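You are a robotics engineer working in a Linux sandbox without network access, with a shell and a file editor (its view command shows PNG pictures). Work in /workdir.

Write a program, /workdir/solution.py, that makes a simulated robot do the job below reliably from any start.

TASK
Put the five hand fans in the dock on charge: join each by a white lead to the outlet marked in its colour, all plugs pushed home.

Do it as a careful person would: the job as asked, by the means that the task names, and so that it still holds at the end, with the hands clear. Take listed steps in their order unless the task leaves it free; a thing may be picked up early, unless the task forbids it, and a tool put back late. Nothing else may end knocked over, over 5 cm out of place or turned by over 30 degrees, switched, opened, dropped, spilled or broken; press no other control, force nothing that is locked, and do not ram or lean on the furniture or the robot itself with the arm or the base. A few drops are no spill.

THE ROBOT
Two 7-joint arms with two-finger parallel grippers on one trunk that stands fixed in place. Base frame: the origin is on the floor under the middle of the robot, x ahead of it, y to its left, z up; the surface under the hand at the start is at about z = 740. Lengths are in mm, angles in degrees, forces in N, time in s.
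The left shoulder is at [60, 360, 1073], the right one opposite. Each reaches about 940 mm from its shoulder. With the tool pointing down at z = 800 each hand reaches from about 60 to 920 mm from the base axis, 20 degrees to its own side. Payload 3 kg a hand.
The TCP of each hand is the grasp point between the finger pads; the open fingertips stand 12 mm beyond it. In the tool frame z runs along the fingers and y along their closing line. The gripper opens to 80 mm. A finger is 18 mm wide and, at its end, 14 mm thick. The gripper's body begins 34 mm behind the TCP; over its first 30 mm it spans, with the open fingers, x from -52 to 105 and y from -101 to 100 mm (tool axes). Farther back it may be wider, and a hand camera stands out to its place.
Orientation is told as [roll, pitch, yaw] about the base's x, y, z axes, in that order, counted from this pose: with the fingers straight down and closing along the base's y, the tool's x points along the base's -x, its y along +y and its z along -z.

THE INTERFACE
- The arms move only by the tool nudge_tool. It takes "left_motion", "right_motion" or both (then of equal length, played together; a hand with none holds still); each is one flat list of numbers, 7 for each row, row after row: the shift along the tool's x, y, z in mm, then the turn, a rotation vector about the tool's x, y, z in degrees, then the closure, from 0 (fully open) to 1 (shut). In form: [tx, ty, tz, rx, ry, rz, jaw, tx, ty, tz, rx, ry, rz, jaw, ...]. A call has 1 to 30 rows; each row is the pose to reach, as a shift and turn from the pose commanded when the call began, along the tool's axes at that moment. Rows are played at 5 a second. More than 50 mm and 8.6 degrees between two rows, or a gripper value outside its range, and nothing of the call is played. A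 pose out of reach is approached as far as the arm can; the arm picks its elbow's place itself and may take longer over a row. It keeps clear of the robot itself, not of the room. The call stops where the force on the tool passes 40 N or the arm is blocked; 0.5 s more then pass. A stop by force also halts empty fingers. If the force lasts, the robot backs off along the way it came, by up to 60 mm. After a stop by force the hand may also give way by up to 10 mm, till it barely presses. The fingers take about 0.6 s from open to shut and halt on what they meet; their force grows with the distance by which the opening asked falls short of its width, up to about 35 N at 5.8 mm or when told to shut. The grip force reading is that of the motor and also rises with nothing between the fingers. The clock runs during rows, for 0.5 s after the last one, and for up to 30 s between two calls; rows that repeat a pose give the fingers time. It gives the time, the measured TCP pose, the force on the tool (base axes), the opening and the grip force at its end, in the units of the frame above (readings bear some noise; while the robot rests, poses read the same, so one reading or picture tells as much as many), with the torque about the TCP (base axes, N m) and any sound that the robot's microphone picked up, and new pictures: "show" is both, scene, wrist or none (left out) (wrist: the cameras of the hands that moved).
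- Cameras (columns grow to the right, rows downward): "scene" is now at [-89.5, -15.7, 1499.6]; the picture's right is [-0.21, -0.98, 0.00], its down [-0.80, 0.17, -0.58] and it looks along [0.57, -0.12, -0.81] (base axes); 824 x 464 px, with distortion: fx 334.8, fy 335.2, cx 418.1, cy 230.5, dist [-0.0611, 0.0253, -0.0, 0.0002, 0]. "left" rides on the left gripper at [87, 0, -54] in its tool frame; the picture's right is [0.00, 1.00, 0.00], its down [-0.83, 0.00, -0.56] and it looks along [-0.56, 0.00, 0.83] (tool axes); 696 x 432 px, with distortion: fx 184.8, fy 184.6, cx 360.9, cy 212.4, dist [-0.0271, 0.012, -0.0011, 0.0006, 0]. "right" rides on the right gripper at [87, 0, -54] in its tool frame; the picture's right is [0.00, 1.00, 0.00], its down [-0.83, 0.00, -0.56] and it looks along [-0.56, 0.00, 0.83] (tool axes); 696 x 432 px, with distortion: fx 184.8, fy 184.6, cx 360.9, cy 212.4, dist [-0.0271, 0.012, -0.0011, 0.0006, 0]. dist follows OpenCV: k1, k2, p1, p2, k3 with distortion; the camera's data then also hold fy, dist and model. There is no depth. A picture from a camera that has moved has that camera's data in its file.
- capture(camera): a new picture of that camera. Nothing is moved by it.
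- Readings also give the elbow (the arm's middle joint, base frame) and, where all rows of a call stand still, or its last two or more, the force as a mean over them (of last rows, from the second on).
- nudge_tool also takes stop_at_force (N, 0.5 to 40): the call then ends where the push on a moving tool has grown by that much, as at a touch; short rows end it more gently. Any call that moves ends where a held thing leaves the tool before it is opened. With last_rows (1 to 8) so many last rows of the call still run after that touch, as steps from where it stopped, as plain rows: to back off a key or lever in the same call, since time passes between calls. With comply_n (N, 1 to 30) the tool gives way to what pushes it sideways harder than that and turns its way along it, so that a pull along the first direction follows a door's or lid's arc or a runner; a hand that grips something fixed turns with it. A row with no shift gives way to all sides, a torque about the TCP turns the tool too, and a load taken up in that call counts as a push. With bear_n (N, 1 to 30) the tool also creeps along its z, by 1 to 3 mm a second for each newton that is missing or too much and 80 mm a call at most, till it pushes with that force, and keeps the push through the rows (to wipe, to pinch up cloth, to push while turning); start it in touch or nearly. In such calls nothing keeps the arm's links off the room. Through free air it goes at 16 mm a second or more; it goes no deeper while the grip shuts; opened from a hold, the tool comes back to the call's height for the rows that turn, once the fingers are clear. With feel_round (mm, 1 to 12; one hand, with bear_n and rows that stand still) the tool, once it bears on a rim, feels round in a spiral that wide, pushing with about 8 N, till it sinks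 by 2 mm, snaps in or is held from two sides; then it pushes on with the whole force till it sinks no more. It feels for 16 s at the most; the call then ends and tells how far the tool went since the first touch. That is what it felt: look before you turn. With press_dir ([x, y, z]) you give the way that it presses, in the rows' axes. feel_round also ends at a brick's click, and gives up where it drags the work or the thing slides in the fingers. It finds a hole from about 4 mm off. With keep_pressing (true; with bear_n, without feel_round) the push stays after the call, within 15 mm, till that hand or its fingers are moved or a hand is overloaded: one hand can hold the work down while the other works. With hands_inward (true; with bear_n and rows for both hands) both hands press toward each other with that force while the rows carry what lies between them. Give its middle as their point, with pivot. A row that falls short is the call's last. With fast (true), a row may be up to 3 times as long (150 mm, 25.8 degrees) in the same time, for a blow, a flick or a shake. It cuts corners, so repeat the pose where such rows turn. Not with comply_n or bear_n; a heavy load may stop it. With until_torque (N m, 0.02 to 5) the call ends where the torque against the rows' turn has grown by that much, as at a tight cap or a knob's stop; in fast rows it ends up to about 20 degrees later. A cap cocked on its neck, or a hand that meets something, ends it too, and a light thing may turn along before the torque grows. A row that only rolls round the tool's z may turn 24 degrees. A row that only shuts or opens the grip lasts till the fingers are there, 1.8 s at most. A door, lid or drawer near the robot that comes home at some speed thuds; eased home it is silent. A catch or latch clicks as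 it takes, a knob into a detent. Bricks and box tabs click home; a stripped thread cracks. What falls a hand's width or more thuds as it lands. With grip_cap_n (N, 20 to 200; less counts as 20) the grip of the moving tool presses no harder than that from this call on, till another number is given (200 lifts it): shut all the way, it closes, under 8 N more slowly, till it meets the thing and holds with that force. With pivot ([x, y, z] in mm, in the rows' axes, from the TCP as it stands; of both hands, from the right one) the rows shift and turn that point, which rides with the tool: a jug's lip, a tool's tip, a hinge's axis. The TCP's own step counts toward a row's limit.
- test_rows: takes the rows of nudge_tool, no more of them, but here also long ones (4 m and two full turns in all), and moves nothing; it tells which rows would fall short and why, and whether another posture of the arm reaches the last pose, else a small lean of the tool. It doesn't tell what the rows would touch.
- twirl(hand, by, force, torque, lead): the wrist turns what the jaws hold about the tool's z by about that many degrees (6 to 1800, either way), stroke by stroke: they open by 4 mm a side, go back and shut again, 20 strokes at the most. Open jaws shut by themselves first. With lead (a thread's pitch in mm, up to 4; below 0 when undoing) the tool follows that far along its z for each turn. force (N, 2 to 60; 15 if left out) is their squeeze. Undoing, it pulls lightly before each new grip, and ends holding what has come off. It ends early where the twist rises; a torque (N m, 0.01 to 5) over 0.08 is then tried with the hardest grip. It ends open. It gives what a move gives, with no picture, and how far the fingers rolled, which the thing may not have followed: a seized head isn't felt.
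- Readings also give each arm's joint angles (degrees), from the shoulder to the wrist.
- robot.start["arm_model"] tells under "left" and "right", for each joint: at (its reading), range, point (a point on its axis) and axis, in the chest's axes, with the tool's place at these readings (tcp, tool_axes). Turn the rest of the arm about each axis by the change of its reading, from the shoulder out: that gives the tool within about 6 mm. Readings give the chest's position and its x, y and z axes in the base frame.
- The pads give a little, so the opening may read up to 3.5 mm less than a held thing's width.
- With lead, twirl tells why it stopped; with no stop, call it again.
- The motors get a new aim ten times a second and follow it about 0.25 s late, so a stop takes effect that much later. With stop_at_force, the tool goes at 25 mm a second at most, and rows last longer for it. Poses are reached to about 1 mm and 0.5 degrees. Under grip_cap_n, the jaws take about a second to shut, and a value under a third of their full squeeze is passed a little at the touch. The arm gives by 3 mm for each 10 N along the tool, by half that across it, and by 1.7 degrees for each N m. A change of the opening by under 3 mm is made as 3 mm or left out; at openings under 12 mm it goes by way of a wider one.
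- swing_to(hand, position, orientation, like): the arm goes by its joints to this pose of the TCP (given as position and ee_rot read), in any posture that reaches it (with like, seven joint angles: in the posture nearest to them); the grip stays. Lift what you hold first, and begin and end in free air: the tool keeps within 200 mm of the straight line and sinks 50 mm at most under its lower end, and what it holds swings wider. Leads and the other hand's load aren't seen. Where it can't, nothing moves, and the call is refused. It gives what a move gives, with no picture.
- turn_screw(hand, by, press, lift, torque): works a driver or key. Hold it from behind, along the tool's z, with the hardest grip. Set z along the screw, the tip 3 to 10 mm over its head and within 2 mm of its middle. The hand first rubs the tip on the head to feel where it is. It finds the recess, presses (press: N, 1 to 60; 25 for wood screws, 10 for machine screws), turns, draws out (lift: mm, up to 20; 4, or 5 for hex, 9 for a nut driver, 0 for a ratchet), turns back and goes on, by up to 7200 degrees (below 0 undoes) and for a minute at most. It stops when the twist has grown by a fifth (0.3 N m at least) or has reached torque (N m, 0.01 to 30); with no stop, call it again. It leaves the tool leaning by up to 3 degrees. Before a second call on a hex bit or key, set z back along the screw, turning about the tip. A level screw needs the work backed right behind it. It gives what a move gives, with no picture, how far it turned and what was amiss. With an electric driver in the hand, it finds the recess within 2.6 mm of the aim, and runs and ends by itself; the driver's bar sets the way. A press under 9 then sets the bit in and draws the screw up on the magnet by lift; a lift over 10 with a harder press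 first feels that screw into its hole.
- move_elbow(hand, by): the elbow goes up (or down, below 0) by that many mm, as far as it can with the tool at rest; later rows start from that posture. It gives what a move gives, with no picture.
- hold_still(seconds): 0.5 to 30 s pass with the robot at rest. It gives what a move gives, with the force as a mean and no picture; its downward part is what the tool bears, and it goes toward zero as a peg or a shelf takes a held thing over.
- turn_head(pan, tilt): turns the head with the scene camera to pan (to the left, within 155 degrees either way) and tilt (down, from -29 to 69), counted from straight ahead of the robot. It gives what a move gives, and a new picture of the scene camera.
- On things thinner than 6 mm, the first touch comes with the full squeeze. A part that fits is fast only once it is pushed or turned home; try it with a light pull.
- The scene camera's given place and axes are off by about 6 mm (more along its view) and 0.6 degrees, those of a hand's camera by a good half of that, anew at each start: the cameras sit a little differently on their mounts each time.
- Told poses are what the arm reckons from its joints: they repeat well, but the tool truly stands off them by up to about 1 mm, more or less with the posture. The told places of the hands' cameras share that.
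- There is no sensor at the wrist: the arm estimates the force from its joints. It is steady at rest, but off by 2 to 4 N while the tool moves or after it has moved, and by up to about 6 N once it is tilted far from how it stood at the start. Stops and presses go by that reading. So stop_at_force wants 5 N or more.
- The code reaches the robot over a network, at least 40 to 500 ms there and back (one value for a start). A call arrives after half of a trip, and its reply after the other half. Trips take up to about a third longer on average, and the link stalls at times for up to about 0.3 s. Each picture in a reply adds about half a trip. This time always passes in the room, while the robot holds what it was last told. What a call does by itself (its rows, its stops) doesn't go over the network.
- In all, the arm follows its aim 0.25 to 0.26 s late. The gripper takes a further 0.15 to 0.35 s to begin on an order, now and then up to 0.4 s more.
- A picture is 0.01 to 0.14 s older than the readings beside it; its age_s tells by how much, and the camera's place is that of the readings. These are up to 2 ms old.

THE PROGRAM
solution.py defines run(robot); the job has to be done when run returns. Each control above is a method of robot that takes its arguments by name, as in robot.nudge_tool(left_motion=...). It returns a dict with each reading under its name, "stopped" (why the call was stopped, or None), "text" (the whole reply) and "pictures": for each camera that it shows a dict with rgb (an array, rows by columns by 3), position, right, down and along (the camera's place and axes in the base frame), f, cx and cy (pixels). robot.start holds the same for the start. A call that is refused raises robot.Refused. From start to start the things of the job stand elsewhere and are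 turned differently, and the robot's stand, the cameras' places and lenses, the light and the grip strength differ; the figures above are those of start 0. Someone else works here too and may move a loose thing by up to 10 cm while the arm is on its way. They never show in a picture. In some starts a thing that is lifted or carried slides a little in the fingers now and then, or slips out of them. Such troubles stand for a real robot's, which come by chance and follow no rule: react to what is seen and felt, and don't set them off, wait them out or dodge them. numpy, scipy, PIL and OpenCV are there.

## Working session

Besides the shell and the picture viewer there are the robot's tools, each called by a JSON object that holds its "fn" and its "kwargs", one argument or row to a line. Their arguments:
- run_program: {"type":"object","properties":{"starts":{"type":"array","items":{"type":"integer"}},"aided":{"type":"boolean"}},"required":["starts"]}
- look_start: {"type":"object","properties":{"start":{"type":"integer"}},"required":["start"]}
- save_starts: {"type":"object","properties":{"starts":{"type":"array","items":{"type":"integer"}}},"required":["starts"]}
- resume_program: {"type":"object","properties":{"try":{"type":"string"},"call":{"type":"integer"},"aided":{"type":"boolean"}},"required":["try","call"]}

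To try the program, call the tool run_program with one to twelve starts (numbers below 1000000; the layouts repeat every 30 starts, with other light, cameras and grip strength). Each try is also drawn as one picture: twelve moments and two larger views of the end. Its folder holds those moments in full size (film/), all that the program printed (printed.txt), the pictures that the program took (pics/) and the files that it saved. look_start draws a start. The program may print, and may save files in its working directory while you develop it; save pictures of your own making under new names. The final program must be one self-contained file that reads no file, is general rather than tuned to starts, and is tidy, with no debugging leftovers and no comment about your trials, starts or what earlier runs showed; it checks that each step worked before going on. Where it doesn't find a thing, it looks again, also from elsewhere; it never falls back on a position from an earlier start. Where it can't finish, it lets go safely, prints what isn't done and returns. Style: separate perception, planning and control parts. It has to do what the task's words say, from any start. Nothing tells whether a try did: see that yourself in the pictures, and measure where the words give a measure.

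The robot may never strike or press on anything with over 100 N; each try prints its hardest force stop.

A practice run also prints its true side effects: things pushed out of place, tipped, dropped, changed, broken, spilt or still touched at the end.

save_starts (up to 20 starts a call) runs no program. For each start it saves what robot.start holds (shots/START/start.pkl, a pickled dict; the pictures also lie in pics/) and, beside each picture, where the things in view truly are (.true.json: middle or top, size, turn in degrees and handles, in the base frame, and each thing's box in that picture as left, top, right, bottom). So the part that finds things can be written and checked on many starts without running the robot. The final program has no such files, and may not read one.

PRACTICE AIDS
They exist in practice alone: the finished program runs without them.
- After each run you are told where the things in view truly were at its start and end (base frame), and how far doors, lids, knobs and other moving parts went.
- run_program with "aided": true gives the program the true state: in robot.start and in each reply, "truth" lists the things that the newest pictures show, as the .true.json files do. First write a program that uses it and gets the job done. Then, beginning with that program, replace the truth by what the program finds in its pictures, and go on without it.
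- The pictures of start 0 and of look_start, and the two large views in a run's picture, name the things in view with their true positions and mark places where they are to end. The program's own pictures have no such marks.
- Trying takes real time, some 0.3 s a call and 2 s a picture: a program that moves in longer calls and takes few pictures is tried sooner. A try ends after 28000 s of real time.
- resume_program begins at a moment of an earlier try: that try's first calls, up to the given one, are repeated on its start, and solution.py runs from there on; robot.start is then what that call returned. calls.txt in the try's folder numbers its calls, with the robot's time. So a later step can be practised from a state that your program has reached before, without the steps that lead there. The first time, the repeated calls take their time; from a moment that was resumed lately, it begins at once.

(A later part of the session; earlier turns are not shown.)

```bash
cd /workdir && wc -l src/*.py
```

```text
   149 src/a_base.py
    82 src/b_view.py
   166 src/c_dock.py
   208 src/d_plug.py
   249 src/e_table.py
    90 src/e_trail.py
   527 src/f_plan.py
   169 src/g_ctl.py
   756 src/h_job.py
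  2396 total
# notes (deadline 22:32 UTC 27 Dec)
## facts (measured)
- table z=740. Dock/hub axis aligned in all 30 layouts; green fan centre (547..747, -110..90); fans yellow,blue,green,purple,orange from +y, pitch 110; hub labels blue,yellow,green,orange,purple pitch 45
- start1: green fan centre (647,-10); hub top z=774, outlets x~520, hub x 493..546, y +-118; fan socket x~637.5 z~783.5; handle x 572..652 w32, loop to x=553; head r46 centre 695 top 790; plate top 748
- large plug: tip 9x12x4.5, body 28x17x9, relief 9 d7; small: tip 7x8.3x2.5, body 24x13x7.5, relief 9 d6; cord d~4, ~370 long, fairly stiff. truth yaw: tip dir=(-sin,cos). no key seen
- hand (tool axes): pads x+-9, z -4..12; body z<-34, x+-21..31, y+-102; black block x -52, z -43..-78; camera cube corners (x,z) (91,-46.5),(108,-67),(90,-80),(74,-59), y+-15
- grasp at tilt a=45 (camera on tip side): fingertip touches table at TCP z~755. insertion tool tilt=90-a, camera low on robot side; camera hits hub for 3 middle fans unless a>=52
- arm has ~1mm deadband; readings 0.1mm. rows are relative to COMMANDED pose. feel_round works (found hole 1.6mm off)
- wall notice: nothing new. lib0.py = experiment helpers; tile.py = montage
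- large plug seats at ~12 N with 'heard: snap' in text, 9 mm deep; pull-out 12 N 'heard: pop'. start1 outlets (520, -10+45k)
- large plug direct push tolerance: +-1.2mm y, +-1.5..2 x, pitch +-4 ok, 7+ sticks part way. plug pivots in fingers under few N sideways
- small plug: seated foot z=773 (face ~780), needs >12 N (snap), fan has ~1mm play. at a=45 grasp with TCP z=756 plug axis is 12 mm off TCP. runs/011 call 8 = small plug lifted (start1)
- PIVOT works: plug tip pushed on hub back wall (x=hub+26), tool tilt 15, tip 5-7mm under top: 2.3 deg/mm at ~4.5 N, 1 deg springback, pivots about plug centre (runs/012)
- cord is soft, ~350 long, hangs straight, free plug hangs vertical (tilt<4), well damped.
## mid-air two-handed grasp TRIED AND DROPPED (block pushes cord, plug swings, low contrast)
## PLAN (single arm per plug, lead by lead, small plug first)
 calibrate wrist cams on hub labels/rims (multi view); survey from above; pair plugs by orientation-lifted Dijkstra + memory;
 tilted grasp a=45 if collision-free else RELAY (vertical grasp, lay in clear spot, regrasp); topple on-edge plugs with finger sweep; pivot on hub wall for 3 middle fans (a>=57);
 measure in hand; insert (direct, then feel_round, wiggle), 'snap' = ok, push on to ~20 N; watch 'pop'. Middle lead first (hand body hits hub plugs). lib1.py = two-arm motion helper (Two, ori)
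```

```bash
cd /workdir && cat src/h_job.py
```

```text
# ============================================================================
# The job
# ============================================================================

TABLE_GUESS = 740.0
PARKING = vec(400, 560, 1060)
# (yaw, tilt, the camera's place in the dock's frame) for the left hand; mirrored for the right.
CALIBRATION_VIEWS = [(0, -34, (0, 0, 190)), (0, 10, (-10, 60, 170)), (0, 45, (-110, 0, 125)),
                     (-55, 0, (-50, 85, 160)), (-110, -15, (10, 70, 175))]
SURVEY_PLACES = [(-45, -130, 215), (-120, -20, 200), (-45, 90, 215), (-120, 200, 200), (-30, 310, 205)]
FAR_SURVEY_PLACE = (-100, 440, 200)
# The camera's place and the tool's tilt.
DOCK_VIEWS = [(-90, -100, 175, 10), (10, -60, 230, -15), (-60, 0, 195, 0), (10, 60, 230, -15), (-90, 100, 175, 10)]
LOOSE_OPENING = 10.0        # hides little of a picture and still can't shut on a cord
SURVEY_REACH = 130.0        # how far past the robot's middle a hand's camera goes
ROUNDS = 2
STEPS_PER_PLUG = 14
FEELING_FORCE, PUSH_FORCE = 15.0, 28.0      # a firm push beside the hole would turn the plug in the fingers
# Where, as (x, y) in the dock's frame, and with what lean a plug is tried that misses its hole.
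SEARCH_PATTERN = [(0, 0, 0), (1.5, 0, 0), (-1.5, 0, 0), (3.0, 0, 3), (-3.0, 0, -3), (0, 1.3, 0), (0, -1.3, 0),
                  (4.5, 0, 3), (-1.5, 0, -9), (1.5, 1.3, 0), (1.5, -1.3, 0), (-1.5, 1.3, -2), (-1.5, -1.3, -2),
                  (6.0, 0, 3), (-4.5, 0, -7), (7.5, 0, 3), (-6.0, 0, -11)]
LEANS = (0, -5, 4, -10, 8, -15, 12, -20)     # with which a plug is pushed that sticks part way


class Job:
    def __init__(self, robot):
        self.robot = robot
        self.arms = {hand: Arm(robot, hand) for hand in SIDE}
        self.working = None             # the arm that is over the table
        self.rough_dock = None          # the dock's frame as the head's camera has it
        self.leads = []                 # the unfinished leads as last seen
        self.lead = None                # the one of them that is being worked on
        self.seated = set()             # (shape, fan) of each plug that is home
        self.begin_plug()

    def begin_plug(self):
        self.setbacks = self.spreads = self.partings = self.scrapes_in_a_row = self.carries_in_a_row = 0
        self.tried_places = []          # (point, radius) where a plug has been laid down
        self.tried_grasps = []          # where the cord has been reached for
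        self.approached = None          # (hand, station) of the grasp that is under way
        self.blocked = []               # such grasps in the course of which an arm didn't get through

    # ---- arms

    def park(self, arm):
        arm.withdraw(PARKING * (1, arm.side, 1))

    def take_over(self, hand):
        """Get the other arm out of the way, and this one ready over the table."""
        arm = self.arms[hand]
        if self.working not in (None, arm):
            self.park(self.working)
        elif self.working is arm:
            along = np.clip(arm.side * arm.dock.frame.local(arm.station.p)[1], 0, 300)
            arm.withdraw(arm.dock.frame.apply((-80, arm.side * along, 220)))
        self.working = arm
        return arm

    def route(self, arm, goal):
        """Stations that lead up, over everything, and to the place above goal."""
        height = (arm.dock.table if arm.dock else TABLE_GUESS) + TRAVEL_HEIGHT
        rise = [arm.station.at_height(height)] if arm.station.p[2] < height - 25 else []
        return rise + [goal if goal.p[2] > height - 25 else goal.at_height(height)]

    def look_from(self, arm, station):
        arm.move(*self.route(arm, station), station)
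        return arm.look()

    # ---- the dock

    def find_dock(self):
        best = (None, 0.0)
        for pan, tilt in ((0, 54), (-18, 50), (18, 50), (0, 40)):
            view = View(self.robot.turn_head(pan=pan, tilt=tilt)["pictures"]["scene"])
            best = max(best, locate_dock(view, TABLE_GUESS), key=lambda found: found[1])
            if best[1] > 2.7:
                break
        return best[0]

    def measure_dock(self, arm):
        rough = self.rough_dock
        for attempt in range(3):
            frame, views = rough.nudged(vec(-15 * attempt, 20 * attempt * arm.side, 0, 0, 0, 0)), []
            for yaw, tilt, place in CALIBRATION_VIEWS:
                place = frame.apply(vec(*place) * (1, arm.side, 1))
                views.append(self.look_from(arm, camera_station(place, heading(frame.R[:, 0]) + yaw * arm.side, tilt)))
                if len(views) == 1:
                    rough, _ = locate_labels(views[0], rough)
                    frame = frame if attempt else rough
            result = calibrate(views, rough)
            if result:
                arm.mount, arm.dock = result
                debug("dock", arm.hand, arm.mount, arm.dock.frame.p, arm.dock.yaw, arm.dock.outlet_of_fan)  #DBG
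                return
        raise Setback("the dock could not be measured")

    def check_dock(self):
        """Strike off the plugs that no longer stand in their holes."""
        arm = self.take_over(self.working.hand)
        views = self.dock_views(arm, arm.dock.frame.p)
        debug("final", views[-1].no)  #DBG
        for shape, fan in [key for key in self.seated if gone_from(views, key[0], self.hole(arm, *key))]:
            print(f"The {shape.name} plug of fan {fan + 1} from the left has come out.")
            self.seated.remove((shape, fan))
            if shape is LARGE:
                self.leads.append(Lead(socket=arm.dock.sockets[fan]))

    def hole(self, arm, shape, fan):
        return arm.dock.sockets[fan] if shape is SMALL else arm.dock.outlets[arm.dock.outlet_of_fan[fan]]

    # ---- the table

    def survey_views(self, arm, places):
        arm.opening = LOOSE_OPENING
        farthest = -SURVEY_REACH - arm.side * arm.dock.frame.p[1]
        places = [arm.dock.frame.apply((x, max(y, farthest) * arm.side, z)) for x, y, z in places]
        if np.linalg.norm(places[-1] - arm.station.p) < np.linalg.norm(places[0] - arm.station.p):
            places.reverse()
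        return [self.look_from(arm, camera_station(place, arm.dock.yaw)) for place in places]

    def dock_views(self, arm, place):
        """Pictures of the dock, from above and from the front, round this place in its row."""
        arm.opening = LOOSE_OPENING
        middle = arm.side * max(arm.side * arm.dock.frame.local(place)[1], -60 - arm.side * arm.dock.frame.p[1])
        return [self.look_from(arm, camera_station(arm.dock.frame.apply((x, middle + y, z)), arm.dock.yaw, tilt))
                for x, y, z, tilt in DOCK_VIEWS]

    def take_stock(self, arm, views):
        """Find the plugs in these pictures of the table and regroup the leads."""
        survey = Survey(views, arm.dock, obstacles(arm.dock, [self.hole(arm, *key) for key in self.seated]))
        debug_survey(arm, survey)  #DBG
        self.leads = pair_plugs(survey, self.leads)
        return survey

    def overview(self):
        """Look over the whole table with both hands, each of which first measures the dock."""
        views = []
        for hand in SIDE:
            arm = self.take_over(hand)
            if not arm.dock:
                self.measure_dock(arm)
            views += self.survey_views(arm, SURVEY_PLACES[1:] + [FAR_SURVEY_PLACE] * bool(self.seated))
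        edge = self.take_stock(arm, views).front_edge()
        for arm in self.arms.values():
            arm.dock.edge = edge if np.isinf(arm.dock.edge) else arm.dock.edge

    def survey(self, arm):
        """Look over this arm's part of the table, from other places after a setback, and find the lead in hand."""
        places = np.array(SURVEY_PLACES) + [(0, 0, 0), (-25, 40, 0), (25, -40, 0)][self.setbacks % 3]
        outermost = max([arm.side * arm.dock.frame.local(p.pose.p)[1] for p in self.lead.plugs], default=0)
        if outermost > 340 or self.setbacks > 1:
            places = np.vstack([places, FAR_SURVEY_PLACE])
        survey = self.take_stock(arm, self.survey_views(arm, places))
        same = [lead for lead in self.leads if lead.socket is self.lead.socket]
        if not same:
            self.leads.append(self.lead)
            raise Setback("no lead is in sight")
        self.lead = min(same, key=lambda lead: unlike(lead, self.lead) + 40 * (not lead.small) + 0.01 * sum(
            np.linalg.norm(lead.plugs[0].pose.p - old.pose.p) for old in self.lead.plugs if lead.plugs))
        for lead in self.leads:
            if lead.socket is not None and lead.large:
                lead.lane = find_lane(survey, lead.large, lead.socket)
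        debug_leads(self)  #DBG
        return survey

    # ---- handling plugs on the table

    def approach(self, arm, plug, station, opening):
        """Look from above a station and come down close over it. Returns the plug as seen there, and the station
        moved with it."""
        arm.opening, self.approached = opening, (arm.hand, station)
        arm.go(*self.route(arm, station), station.shifted(45 * UP), step=32)
        view = arm.look()
        seen = plug_at(view, plug)
        debug_plug("close", view, seen)  #DBG
        if not seen:
            raise Setback(f"the {plug.shape.name} plug is no longer where it was")
        return seen, arm.close_in(station.following(plug.pose, seen.pose), (16,))

    def untried(self, arm, grasp):
        """Whether this grasp is unlike those that the arm couldn't see through."""
        return not any(hand == arm.hand and np.linalg.norm(station.p - grasp.station.p) < 25
                       and np.linalg.norm(station.angles - grasp.station.angles) < 40 for hand, station in self.blocked)

    def best_grasps(self, arm, plug, relief, limit, leans=(0, -15, 15)):
        """The best grasp from above under this cost, the best with the hand the other way round, and the best of
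        those that lean otherwise."""
        kinds = {}
        for grasp in upright_grasps(arm.hand, plug, relief, leans):
            if grasp.cost < limit and self.untried(arm, grasp):
                kinds.setdefault(faces_tip(grasp.station, plug), {}).setdefault(grasp.station.tilt, grasp)
        return [grasp for rank in itertools.zip_longest(*[kind.values() for kind in kinds.values()])
                for grasp in rank if grasp]

    def lower(self, arm, station, beyond=0.0):
        """Go down to a station, or a little beyond, till something is felt. Returns the height above the station."""
        for height, step in ((4.0, 4.0), (-beyond, 1.5)):
            if arm.station.p[2] > station.p[2] + height and arm.move(station.shifted(height * UP), step=step,
                                                                     rest=int(height <= 0), stop_at_force=6.0):
                break
        debug("down", arm.pose.p[2] - station.p[2], arm.force)  #DBG
        return arm.pose.p[2] - station.p[2]

    def touch_down(self, arm, station, beyond=0.0):
        """Go down till something is felt, and lift the fingers just enough to open or shut without scraping."""
        self.lower(arm, station, beyond)
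        arm.move(arm.station.shifted(0.8 * UP), rest=0)

    def take(self, arm, plug, station):
        """From just above the leaning grasp, touch the table and shut. Returns the plug in tool axes."""
        gap = self.lower(arm, station, 2.5)
        gap = gap if gap < 1.5 else self.lower(arm, station, 2.5)
        if gap > 2.5:
            raise Setback("the hand met something above the table")
        width = arm.shut()
        debug("grip", width)  #DBG
        if abs(width - plug.shape.body[1] + 0.7) > 0.9:
            raise Setback(f"the fingers didn't shut cleanly on the {plug.shape.name} plug")
        arm.taken_at = arm.station
        held = arm.pose.inverse() @ lying(plug.shape, plug.pose.p, arm.station.yaw + 180,
                                          arm.pose.p[2] - fingertip_depth(GRASP_TILT) - max(gap - 0.7, 0))
        return Plug(plug.shape, Pose(held.p * (1, 0, 1), TOOL_DOWN @ turn(0, GRASP_TILT, 0) @ turn(0, 0, 180)))

    def let_go(self, arm):
        """Open a little and draw the fingers back along themselves."""
        arm.taken_at, arm.way_back = None, []
        arm.open(min(arm.width + 9, FULL_OPENING))
        arm.move(arm.station.shifted(-32 * arm.aim.R[:, 2] + 6 * UP), step=12, rest=0)

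    def can_insert(self, arm, way, grasp, hole):
        """Whether the arm can go this way to a leaning grasp, and on from there to the hole."""
        over = Station(hole + (-10, 0, 90), arm.dock.yaw, 20)
        return arm.can_follow(*way, grasp, *low_way(grasp, over), over)

    def plan_carry(self, arm, survey, lead, plug, hole, limit, avoid):
        """The best grasp under this cost and a resting place, both in reach: (grasp, place, lift), or None."""
        grasps = self.best_grasps(arm, plug, Relief(survey, self.leads, plug), limit)[:2]
        if not grasps:
            return None
        relief = Relief(survey, self.leads, plug, with_own_cord=False)
        places = resting_places(arm.hand, plug, lead, relief, (arm.dock.edge + 26, 60), hole, self.tried_places + avoid)
        places = [place for cost, place in places[:8] if cost < places[0][0] + 40 + 20 * self.setbacks]
        for grasp, place in itertools.product(grasps, places):
            start, end = grasp.station, grasp.station.following(plug.pose, place)
            leaning = leaning_station(arm.hand, Plug(plug.shape, place), relief.table)
            if faces_tip(start, plug) and abs(end.yaw - leaning.yaw) > 90:
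                continue
            lift = carrying_height(grasp, end, place.R[:, 0], relief)
            way = carrying_way(start, end, place.R[:, 0], lift, lead, arm.dock)
            if arm.can_follow(*self.route(arm, start), start, *way, leaning.shifted(40 * UP), leaning):
                return grasp, place, lift
        return None

    def grip(self, arm, plug, grasp):
        """Take a plug from above. Returns it as seen just before."""
        seen, start = self.approach(arm, plug, grasp.station, grasp.opening)
        if self.lower(arm, start) > 4.0:
            raise Setback("the fingers met something above the table")
        if arm.shut() < 5:
            raise Setback(f"the fingers missed the {plug.shape.name} plug")
        debug("grip", arm.width)  #DBG
        arm.taken_at, self.scrapes_in_a_row = arm.station, 0
        return seen

    def carry(self, arm, lead, plug, grasp, place, lift):
        """Take a plug from above and set it down, still in the fingers."""
        debug("carry", plug.shape.name, grasp.cost, grasp.station.p, grasp.station.angles, place.p, heading(-place.R[:, 0]))  #DBG
        seen = self.grip(arm, plug, grasp)
        end = arm.station.following(seen.pose, place)
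        end = end.at_height(max(end.p[2] + place.p[2] - seen.pose.p[2], arm.dock.table + fingertip_depth(end.tilt)))
        plug.pose = place
        self.tried_places.append((place.p, 30.0))
        arm.go(*carrying_way(arm.station, end, plug.axis, lift, lead, arm.dock), step=22, rest=0)
< truncated lines 277-458 >
....shape):
            if apart(plug, lead.plug(plug.shape)) > (70 if plug.shape is held.plug.shape else 15):
                continue
            stages = parting_stages(arm.dock, holder.side, held.plug, plug)[1]
            layout = self.plan_layout(arm, plug, Relief(survey, [], plug), stages, places, bare)
            if layout:
                self.grip(arm, plug, layout.grasp)
                arm.go(layout.way[0], step=16, rest=0)
                holder.go(held.way[2], step=16, rest=0)
                arm.go(layout.way[1], step=16, rest=0)
                debug_scene(self)  #DBG
                self.tease_apart(arm, *layout.way[1:3])
                debug_scene(self)  #DBG
                return self.lay_out(arm, lead, layout, layout.way[3:])
        raise Setback("the second of two entangled leads can't be got at")

    def tease_apart(self, arm, start, goal):
        """Pull gently toward goal, giving slack and trying again where the cords catch."""
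        for _ in range(4):
            if not arm.move(goal, step=5, stop_at_force=9.0):
                return
            debug("caught", arm.pose.p, arm.force)  #DBG
            arm.go(arm.station.toward(start, 0.4), step=30, rest=5)
        raise Setback("two leads don't come apart")

    def pick(self, arm, survey, plug, hole):
        """Get the plug into the leaning grasp and return it in tool axes; or, where that can't be done yet, move it
        or a plug that is in its way, and return None."""
        relief = Relief(survey, self.leads, plug)
        grasp = leaning_grasp(arm.hand, plug, relief)
        debug("leaning", bool(grasp), plug.roll, plug.pitch, plug.lowest - relief.table)  #DBG
        if grasp and self.untried(arm, grasp) and self.can_insert(arm, self.route(arm, grasp.station), grasp.station, hole):
            return self.take(arm, *self.approach(arm, plug, grasp.station, grasp.opening))
        if self.carries_in_a_row >= 2 and self.spread(arm, survey, hole):
            return None
        may_scrape = self.scrapes_in_a_row < 3 and not plug.on_edge
        plan = self.plan_carry(arm, survey, self.lead, plug, hole, CLEAN, [])
        if not plan and (may_scrape and self.scrape(arm, plug, relief) or self.spread(arm, survey, hole)
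                         or self.clear_away(arm, survey, plug, hole) or self.haul(arm, survey, plug.shape, hole)):
            return None
        plan = plan or self.plan_carry(arm, survey, self.lead, plug, hole, np.inf, [])
        if not plan:
            raise Setback(f"the {plug.shape.name} plug can't be got at")
        relief = Relief(survey, self.leads, plug, with_own_cord=False)
        self.carries_in_a_row += 1
        self.carry(arm, self.lead, plug, *plan)
        if faces_tip(arm.station, plug) and self.can_insert(arm, [], leaning_station(arm.hand, plug, relief.table), hole):
            return self.regrasp(arm, plug, relief)
        debug("no regrasp", faces_tip(arm.station, plug))  #DBG
        self.let_go(arm)
        return None

    def clear_away(self, arm, survey, plug, hole):
        """Carry off a plug that keeps the fingers from this one, if there is one that can be taken."""
        for lead, other in [(lead, other) for lead in self.leads for other in lead.plugs if other is not plug]:
            if np.linalg.norm(other.pose.p - plug.pose.p) > 65:
                continue
            grasps = upright_grasps(arm.hand, plug, Relief(survey, self.leads, plug).without([other]))
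            plan = any(grasp.cost < CLEAN + 4 for grasp in grasps) and self.plan_carry(
                arm, survey, lead, other, hole if lead is self.lead else None, CLEAN, [(plug.pose.p, 85.0)] * 2)
            if plan:
                self.carry(arm, lead, other, *plan)
                self.let_go(arm)
                return True
        return False

    # ---- plugging in

    def check_hold(self, arm, view, held):
        if arm.width < 5:
            raise Setback(f"the {held.shape.name} plug slipped out of the fingers")
        seen = plug_in_fingers(view, Plug(held.shape, arm.pose @ held.pose))
        debug_plug("held", view, seen)  #DBG
        pose = arm.pose.inverse() @ seen.pose
        debug("held change", held.pose.local(pose.p), rotvec_of(held.pose.R.T @ pose.R), arm.width)  #DBG
        return Plug(held.shape, pose) if seen.score > 0.3 else held

    def check_hole(self, arm, view, shape, hole):
        """The hole, moved sideways to where the picture that shows the held plug has it."""
        frame = Pose(hole, arm.dock.frame.R)
        aside = find_middle(view, frame, (-22, 6), 20.0)
        debug("hole", aside)  #DBG
        return frame.apply((0, aside, 0)) if abs(aside) < 2.6 else hole

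    def push(self, arm, start, mouth, force=PUSH_FORCE):
        """Push straight down from start. Returns how far the hand then is below mouth, and ahead of it."""
        arm.move(start.at_height(mouth.p[2] - 20), step=1.3, stop_at_force=max(force - max(arm.force[2], 0), 6))
        debug("push", arm.pose.p - mouth.p, arm.force, arm.snapped, arm.width)  #DBG
        drift, _, height = (arm.pose.p - mouth.p) @ arm.dock.frame.R
        if arm.force[2] > 10:
            arm.move(arm.station.shifted(0.25 * arm.force[2] * UP), step=2)
        return -height, drift

    def work_home(self, arm, held, hole, lean, depth, drift):
        """Drive home a plug that sticks part way, leaning it against the way that each push drives the hand.

        It is never pulled out, as that would lift a fan."""
        shape, tried = held.shape, [lean] * int(depth < 4.5)
        for _ in range(9):
            if depth > shape.tip[0] + 2.5:      # the fingers have slid along the plug
                depth = 3.5
                arm.open(shape.body[1] + 4)
                arm.go(arm.station.at_height(leaning_mouth(hole, held, arm.dock, lean).p[2] - depth), step=2)
                if abs(arm.shut() - shape.body[1] + 0.7) > 1.5:
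                    return
            wanted = lean + 2.5 * drift * (abs(drift) > 1.2) - 1
            lean = min(LEANS, key=lambda other: abs(other - wanted) + 7 * tried.count(other))
            tried.append(lean)
            debug("lean", lean)  #DBG
            mouth = leaning_mouth(hole, held, arm.dock, lean)
            arm.move(mouth.shifted(-depth * UP), step=1.0, stop_at_force=14.0)
            depth, drift = self.push(arm, arm.station, mouth)
            if arm.snapped:
                return

    def sweep(self, arm, mouth, side):
        """Brush a cord off the hole with the held plug's tip, coming from this side."""
        start, end = mouth.shifted(13 * side + 1.5 * UP), mouth.shifted(-6 * side + 1.5 * UP)
        arm.go(start.shifted(9 * UP), step=4)
        debug("sweep", side)  #DBG
        if self.lower(arm, start) < 1.2:
            arm.move(end, step=2, stop_at_force=6.0)

    def transfer(self, arm, survey, held, hole):
        """Bring the held plug upright over its hole."""
        start, over = arm.station, insertion_station(hole, held, arm.dock, 70)
        near = replace(over, tilt=25.0).shifted(10 * UP)
        landing = landing_place(Relief(survey, self.leads).without(self.lead.plugs, self.lead.cord), hole)
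        ways = transfer_ways(start, near, self.lead, arm.dock, landing)
        way = next((way for way in ways if arm.can_follow(*way, near)), ways[-1])
        debug("transfer", [w is way for w in ways].index(True), len(ways), arm.dock.frame.local(landing))  #DBG
        if held.shape is SMALL and way is not ways[-1]:
            yaw = arm.dock.yaw
            self.lead.large = Plug(LARGE, lying(LARGE, landing + 35 * direction(yaw), yaw + 180, arm.dock.table), 0.5)
        arm.go(start.shifted(25 * UP + 6 * unit(over.p - start.p)), step=10, rest=0)
        back = way[:-3:-1]  #DBG
        for part in ([way[:3], way[3:9], way[9:10], way[10:11]] if len(way) > 9 else []):  #DBG
            arm.move(*part, step=16, rest=0); debug_scene(self)  #DBG
        way = way[11:] if len(way) > 9 else way  #DBG
        if arm.move(*way, near, step=16 if held.shape is SMALL else 28, rest=0) not in (None, OUT_OF_REACH):
            raise Setback(f"the {held.shape.name} plug didn't get to its hole")
        arm.way_back = [near, *way[:-3:-1]]
        arm.way_back = [near, *back]  #DBG
        clear = over.shifted(vec(-62, 0, 5))
        arm.ease_wrist(over, over.shifted(-100 * UP), clear, clear.shifted(100 * UP))

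    def find_hole(self, arm, held, hole):
        """Feel round till the held plug's tip goes in. Returns (place, lean, depth, drift) after a firm push."""
        forward, left, _ = arm.dock.frame.R.T
        trials, sides, face = list(SEARCH_PATTERN), [left, -left, -forward], 0.3
        while trials:
            x, y, lean = trials[0]
            place = hole + x * forward + y * left
            mouth = leaning_mouth(place, held, arm.dock, lean)
            debug("aim", trials[0])  #DBG
            depth, drift = self.push(arm, arm.close_in(mouth, (4, 2.5)), mouth, FEELING_FORCE)
            if arm.snapped or depth > face + 0.9:
                if not arm.snapped or depth < held.shape.tip[0] - 1:
                    depth, drift = self.push(arm, arm.station, mouth)
                if arm.snapped or depth > face + 1.9:
                    return place, lean, depth, drift
            arm.go(arm.station.shifted((max(depth, 0) + 4) * UP), step=3, rest=0)
            if depth < -2 and sides:
                self.sweep(arm, mouth, sides.pop(0))
            else:
                trials.pop(0)
                face = max(depth, -1.0)
        return None

    def plug_in(self, arm, held, hole):
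        shape, view = held.shape, arm.look()
        held, hole = self.check_hold(arm, view, held), self.check_hole(arm, view, shape, hole)
        arm.close_in(leaning_mouth(hole, held, arm.dock, 0), (22, 9))
        arm.snapped = False
        entry = self.find_hole(arm, held, hole)
        if entry and not arm.snapped:
            self.work_home(arm, held, *entry)
        if not arm.snapped:
            debug_after(self, arm)  #DBG
            raise Setback(f"the {shape.name} plug didn't go into its hole")
        self.let_go(arm)
        arm.move(arm.station.shifted(-60 * arm.aim.R[:, 2] + 10 * UP), step=20, rest=0)
        debug_after(self, arm)  #DBG

    # ---- one fan

    def recover(self, arm):
        """Lay back what the fingers hold, and get clear."""
        if arm.taken_at and arm.width > 5:
            if arm.way_back:
                arm.move(arm.station.at_height(arm.way_back[0].p[2]), *arm.way_back, step=20, rest=0)
            arm.move(*self.route(arm, arm.taken_at), arm.taken_at.shifted(14 * UP), step=20)
            self.touch_down(arm, arm.taken_at, 1.0)
        self.let_go(arm)

    def advance(self, arm, fan, shape, failures):
        """Look at the table and do the next thing that brings this fan's plug nearer to its hole."""
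        self.approached = None
        survey, hole = self.survey(arm), self.hole(arm, shape, fan)
        plug = self.lead.plug(shape)
        if self.part(survey, hole):
            return
        if failures >= (3 if plug else 1) and (self.spread(arm, survey, hole) or self.haul(arm, survey, shape, hole)):
            return
        if not plug:
            raise Setback(f"the {shape.name} plug isn't in sight")
        held = self.pick(arm, survey, plug, hole)
        if held:
            self.transfer(arm, survey, held, hole)
            self.plug_in(arm, held, hole)
            self.seated.add((shape, fan))

    def hand_for(self, fan, shape, other):
        """The hand on the side of the plug or its fan, or else the other one."""
        plug, dock = self.lead.plug(shape), self.working.dock
        offset = dock.frame.local(plug.pose.p)[1] if plug else 0.0
        side = offset if abs(offset) > 190 else ROW[fan] or (-plug.axis[1] if plug and shape is SMALL else self.working.side)
        other = other and (not plug or abs(plug.pose.p[1]) < 260)
        return "left" if (side > 0) != other else "right"

    def seat(self, fan, shape):
        self.begin_plug()
        in_a_row = 0
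        for _ in range(STEPS_PER_PLUG):
            try:
                arm = self.take_over(self.hand_for(fan, shape, self.setbacks % 5 > 2))
                self.advance(arm, fan, shape, in_a_row)
                in_a_row = 0
            except Setback as setback:
                print(f"Trying again: {setback}.")
                if isinstance(setback, Blocked) and self.approached:
                    self.blocked.append(self.approached)
                self.recover(self.working)
                self.setbacks, in_a_row = self.setbacks + 1, in_a_row + 1
            if (shape, fan) in self.seated:
                return True
            if in_a_row == 6:
                break
        return False

    def connect(self, fan):
        dock = self.working.dock
        if (SMALL, fan) in self.seated:
            self.lead = min((lead for lead in self.leads if lead.socket is not None),
                            key=lambda lead: np.linalg.norm(lead.socket - dock.sockets[fan]))
        else:
            free = [lead for lead in self.leads if lead.socket is None]
            if not free:
                return
            self.lead = lead_for(fan, self.lacking(SMALL), free, dock)
            if not self.seat(fan, SMALL):
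                return
            self.lead.small, self.lead.cord, self.lead.socket = None, None, dock.sockets[fan]
        if self.seat(fan, LARGE):
            self.leads.remove(self.lead)

    # ---- all fans

    def lacking(self, shape):
        return [fan for fan in range(len(ROW)) if (shape, fan) not in self.seated]

    def work(self):
        for arm in self.arms.values():
            self.park(arm)
        self.rough_dock = self.find_dock()
        for _ in range(ROUNDS):
            fans = self.lacking(LARGE)
            if not fans:
                break
            self.overview()
            while fans:
                fan = next_fan(fans, self.working.dock)
                debug("FAN", fan, self.working.dock.edge)  #DBG
                self.connect(fan)
                fans.remove(fan)
            self.check_dock()

    def finish(self):
        """Get the hands clear and tell what is left undone."""
        if self.working:
            if self.working.width < LOOSE_OPENING - 2 or self.working.taken_at:
                self.recover(self.working)
            with contextlib.suppress(Setback):
                self.park(self.working)
        for shape in (SMALL, LARGE):
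            for fan in self.lacking(shape):
                print(f"Not done: the {shape.name} plug for fan {fan + 1} from the left isn't home.")
        _print("seated", len(self.seated), "setbacks", _D["n"])  #DBG


def run(robot):
    job = Job(robot)
    try:
        job.work()
    except Setback as setback:
        print(f"Stopping: {setback}.")
    finally:
        job.finish()
        debug_end(robot)  #DBG
```

```bash
cd /workdir && sed -n 275,462p src/h_job.py
```

```text
        self.tried_places.append((place.p, 30.0))
        arm.go(*carrying_way(arm.station, end, plug.axis, lift, lead, arm.dock), step=22, rest=0)
        if arm.width < 5:
            raise Setback(f"the {plug.shape.name} plug slipped out of the fingers")
        self.touch_down(arm, end)
        arm.taken_at = None

    def regrasp(self, arm, plug, relief):
        """Change from the upright to the leaning grasp, with the loosened fingers keeping the plug in line.

        The hand follows a plug that its cord pushes out of them."""
        station = leaning_station(arm.hand, plug, relief.table)
        arm.open(plug.shape.body[1] + (4 if arm.width > plug.shape.body[1] - 2 else 9))     # room to fall flat
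        arm.go(*leaning_over(arm.station, station, relief.table), stop_at_force=14.0)
        for _ in range(4):
            view = arm.look()
            plug = plug_near(view, plug, arm.dock)
            debug_plug("caged", view, plug)  #DBG
            if not plug or plug.roll > 25:
                break
            along, aside, _ = (leaning_station(arm.hand, plug, relief.table).p - station.p) @ turn(0, 0, station.yaw)
            askew = abs(wrap(heading(-plug.axis) - station.yaw))
            if abs(along) < 6 and abs(aside) < (arm.opening - plug.shape.body[1]) / 2 + 1 and askew < 22:
                station = station.shifted(along * direction(station.yaw))
                if abs(along) > 2:
                    arm.go(station.shifted(2.5 * UP), step=3)
                return self.take(arm, plug, station)
            grasp = leaning_grasp(arm.hand, plug, relief)
            if not grasp or abs(grasp.station.yaw - station.yaw) > 45:
                break
            station = grasp.station
            arm.open(max(grasp.opening, arm.opening))
            arm.go(station.shifted(2.5 * UP), step=5, stop_at_force=14.0)
        self.let_go(arm)
        return None

    def scrape(self, arm, plug, relief):
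        """Move a plug sideways with a fingertip, if there is a stroke that helps and is in reach."""
        for start, shift in scrapes(arm.hand, plug, relief)[:60:6]:
            if arm.can_follow(*self.route(arm, start), start, start.shifted(shift)):
                self.scrapes_in_a_row += 1
                debug("scrape", plug.shape.name, start.p, start.angles, shift)  #DBG
                if self.lower(arm, self.approach(arm, plug, start, 0.0)[1]) > 5.0:
                    raise Setback("the fingers met something above the plug")
                arm.move(arm.station.shifted(shift), step=3, stop_at_force=12.0)
                arm.move(arm.station.shifted(30 * UP - 0.2 * shift), step=12, rest=0)
                plug.pose = plug.pose.shifted(shift)
                return True
        return False

    def cord_of(self, arm, survey, shape):
        """The plug in question, and its cord in space from there on, with the evidence for each point.

        The cord is followed from the other end if the plug isn't in sight."""
        plug, tether, dock = self.lead.plug(shape), self.lead.socket, arm.dock
        if not (self.lead.plugs or tether is not None):
            raise Setback("the lead isn't in sight")
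        views = survey.pictures
        if not plug or dock.frame.local(plug.tail)[0] > -45:
            views = views + self.dock_views(arm, self.lead.plugs[0].tail if self.lead.plugs else tether)
        if plug:
            return plug, *follow_cord(views, dock, plug.tail, -plug.axis, 150)
        start, way = (tether + 33 * UP, UP) if tether is not None else (self.lead.plugs[0].tail, -self.lead.plugs[0].axis)
        cord, evidence = (part[::-1] for part in follow_cord(views, dock, start, way, CORD_LENGTH))
        if any(np.linalg.norm(cord[:30] - self.hole(arm, *key) - 45 * UP, axis=1).min() < 25 for key in self.seated):
            raise Setback(f"the {shape.name} plug's cord can't be told from one that is plugged in")
        outward = heading(cord[0] - cord[8])
        plug = Plug(shape, lying(shape, cord[0] + 20 * direction(outward), outward, dock.table))
        return plug, cord[:38], evidence[:38]

    def plan_haul(self, arm, survey, shape, hole):
        """A grasp on the cord near this plug, a resting place and the way there, all in reach; or None."""
        plug, cord, evidence = self.cord_of(arm, survey, shape)
        debug("cord", arm.dock.frame.local(cord[::6]).round().tolist(), evidence.mean())  #DBG
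        relief = Relief(survey, self.leads, plug, with_own_cord=False)
        avoid = self.tried_places + [(other.pose.p, 55.0) for other in {plug, *survey.plugs}]
        grasps = cord_grasps(arm.hand, cord, evidence, Relief(survey, self.leads))
        grasps = [g for g in grasps if all(np.linalg.norm(g.station.p - p) > 12 for p in self.tried_grasps)]
        near = [g for g in grasps if g.slack <= 60 + 10 * self.setbacks]
        for grasp in near[:40:8] or [g for g in grasps if g.slack <= 100][:40:8]:
            k = int(grasp.slack / CORD_STEP)
            for _, place in resting_places(arm.hand, plug, self.lead, relief, (arm.dock.edge + 45, -65), hole, avoid,
                                           CORD_LENGTH - 60 - grasp.slack)[:12]:
                way = hauling_way(arm.hand, grasp, plug, cord[k] - cord[k - 2], place, relief, self.lead.socket)
                if way and arm.can_follow(*self.route(arm, grasp.station), grasp.station, *way):
                    return grasp, place, way
        return None

    def haul(self, arm, survey, shape, hole):
        """Lift a plug that can't be seen or got at by its cord, and lay it down in the open."""
        plan = self.plan_haul(arm, survey, shape, hole)
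        if not plan:
            return False
        grasp, place, way = plan
        debug("haul", grasp.slack, grasp.cost, grasp.station.p, grasp.station.yaw, place.p, heading(-place.R[:, 0]))  #DBG
        self.tried_grasps.append(grasp.station.p)
        arm.opening = grasp.opening
        arm.go(*self.route(arm, grasp.station), grasp.station.shifted(45 * UP), step=32)
        self.touch_down(arm, arm.close_in(grasp.station, (16,)), 2.0)
        width = arm.shut(gently=True)
        debug("grip", width)  #DBG
        if not 1.0 < width < 7.5:
            raise Setback("the fingers missed the cord")
        self.tried_places.append((place.p, 30.0))
        self.scrapes_in_a_row = 0
        arm.move(*way, step=5, stop_at_force=8.0)
        debug_after(self, arm)  #DBG
        self.let_go(arm)
        return True

    def plan_layout(self, arm, plug, relief, stages, places, bare, turned=False):
        """A way, all in reach, to lift a lead by this plug and to lay it out on one of these places; or None.

        relief is the table as it is, and bare the table without the lead."""
        for grasp in self.best_grasps(arm, plug, relief, CLEAN, (0, -15, 15, -32, 32)):
            approach = self.route(arm, grasp.station) + [grasp.station]
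            for small, large in places if arm.can_follow(*approach, grasp.station.shifted(70 * UP)) else []:
                ends = (small, large) if plug.shape is SMALL else (large, small)
                way = spreading_way(arm.hand, grasp.station, plug, stages, *ends, plug.on_edge != turned, bare)
                if arm.can_follow(*approach, *way):
                    debug("layout", arm.hand, plug.shape.name, grasp.cost, grasp.station.angles, way[-1].angles, arm.dock.frame.local([small.p, large.p]).round().tolist())  #DBG
                    return Layout(plug, grasp, way, small, large)
        return None

    def lay_out(self, arm, lead, layout, stations):
        arm.go(*stations, step=16, rest=0)
        lead.small, lead.large, lead.cord = Plug(SMALL, layout.small, 0.5), Plug(LARGE, layout.large, 0.5), None
        self.carries_in_a_row = 0
        self.let_go(arm)

    def spread(self, arm, survey, hole):
        """Lift the lead by a plug till it hangs free of coils and twists, and lay it out straight."""
        lead = self.lead
        if lead.socket is not None or self.spreads >= 4:
            return False
        bare, foot = Relief(survey, self.leads).without(lead.plugs, lead.cord), lifting_foot(arm.dock, lead)
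        places = straight_places(arm.hand, bare, hole, self.tried_places)
        for plug in lead.plugs[::-1 if self.spreads % 3 < 2 else 1]:
            stages = [(0.65 * plug.pose.p + 0.35 * foot, 125), (foot, 250), (foot, HANGING_HEIGHT)]
            layout = self.plan_layout(arm, plug, Relief(survey, self.leads, plug), stages, places, bare,
                                      turned=self.spreads == 1 and lead.plugs[0].on_edge)
            if layout:
                self.spreads += 1
                self.grip(arm, plug, layout.grasp)
                self.tried_places.append((layout.small.p, 30.0))
                self.lay_out(arm, lead, layout, layout.way)
                return True
        return False

    def part(self, survey, hole):
        """If another lead may be wound round this one, take one in each hand, draw them apart and lay them out."""
        other = entangled_with(self.lead, self.leads)
        if not other or self.partings >= 2:
            return False
        hands = sorted(SIDE, key=lambda hand: -SIDE[hand] * survey.dock.frame.local(other.middle)[1])
        outer, inner = self.take_over(hands[0]), self.arms[hands[1]]
        near, far = sorted((self.lead, other), key=lambda lead: min(np.linalg.norm(plug.pose.p - inner.shoulder)
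                                                                    for plug in lead.plugs))
        bare = Relief(survey, self.leads).without(near.plugs, near.cord).without(far.plugs, far.cord)
        places = straight_places(outer.hand, bare, hole, [])
        for plug in sorted(far.plugs, key=lambda plug: not near.plug(plug.shape)):
            stages = parting_stages(outer.dock, outer.side, plug, near.plugs[0])[0]
            layout = self.plan_layout(outer, plug, Relief(survey, self.leads, plug), stages, places, bare)
            if layout:
                self.partings += 1
                self.grip(outer, plug, layout.grasp)
                outer.go(*layout.way[:2], step=16, rest=0)
                try:
                    self.draw_off(inner, near, outer, layout, bare.with_lead(layout.small, layout.large), hole)
                except Setback:
                    self.recover(inner)
                    raise
                finally:
                    self.park(inner)
                self.lay_out(outer, far, layout, layout.way[3:])
                return True
        return False

    def draw_off(self, arm, lead, holder, held, bare, hole):
        """Take a lead, draw it off the one that the other arm holds, and lay it out."""
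        row = arm.side * arm.dock.frame.local(lead.plugs[0].pose.p)[1]
        views = self.survey_views(arm, [(x, row + y, 200) for x, y in ((-120, 130), (-55, 70), (-140, 50))])
        survey, places = Survey(views, arm.dock, bare.survey.boxes), straight_places(holder.hand, bare, hole, [])
        for plug in sorted(survey.plugs, key=lambda plug: plug.shape is not held.plug.shape):
            if apart(plug, lead.plug(plug.shape)) > (70 if plug.shape is held.plug.shape else 15):
                continue
            stages = parting_stages(arm.dock, holder.side, held.plug, plug)[1]
            layout = self.plan_layout(arm, plug, Relief(survey, [], plug), stages, places, bare)
```

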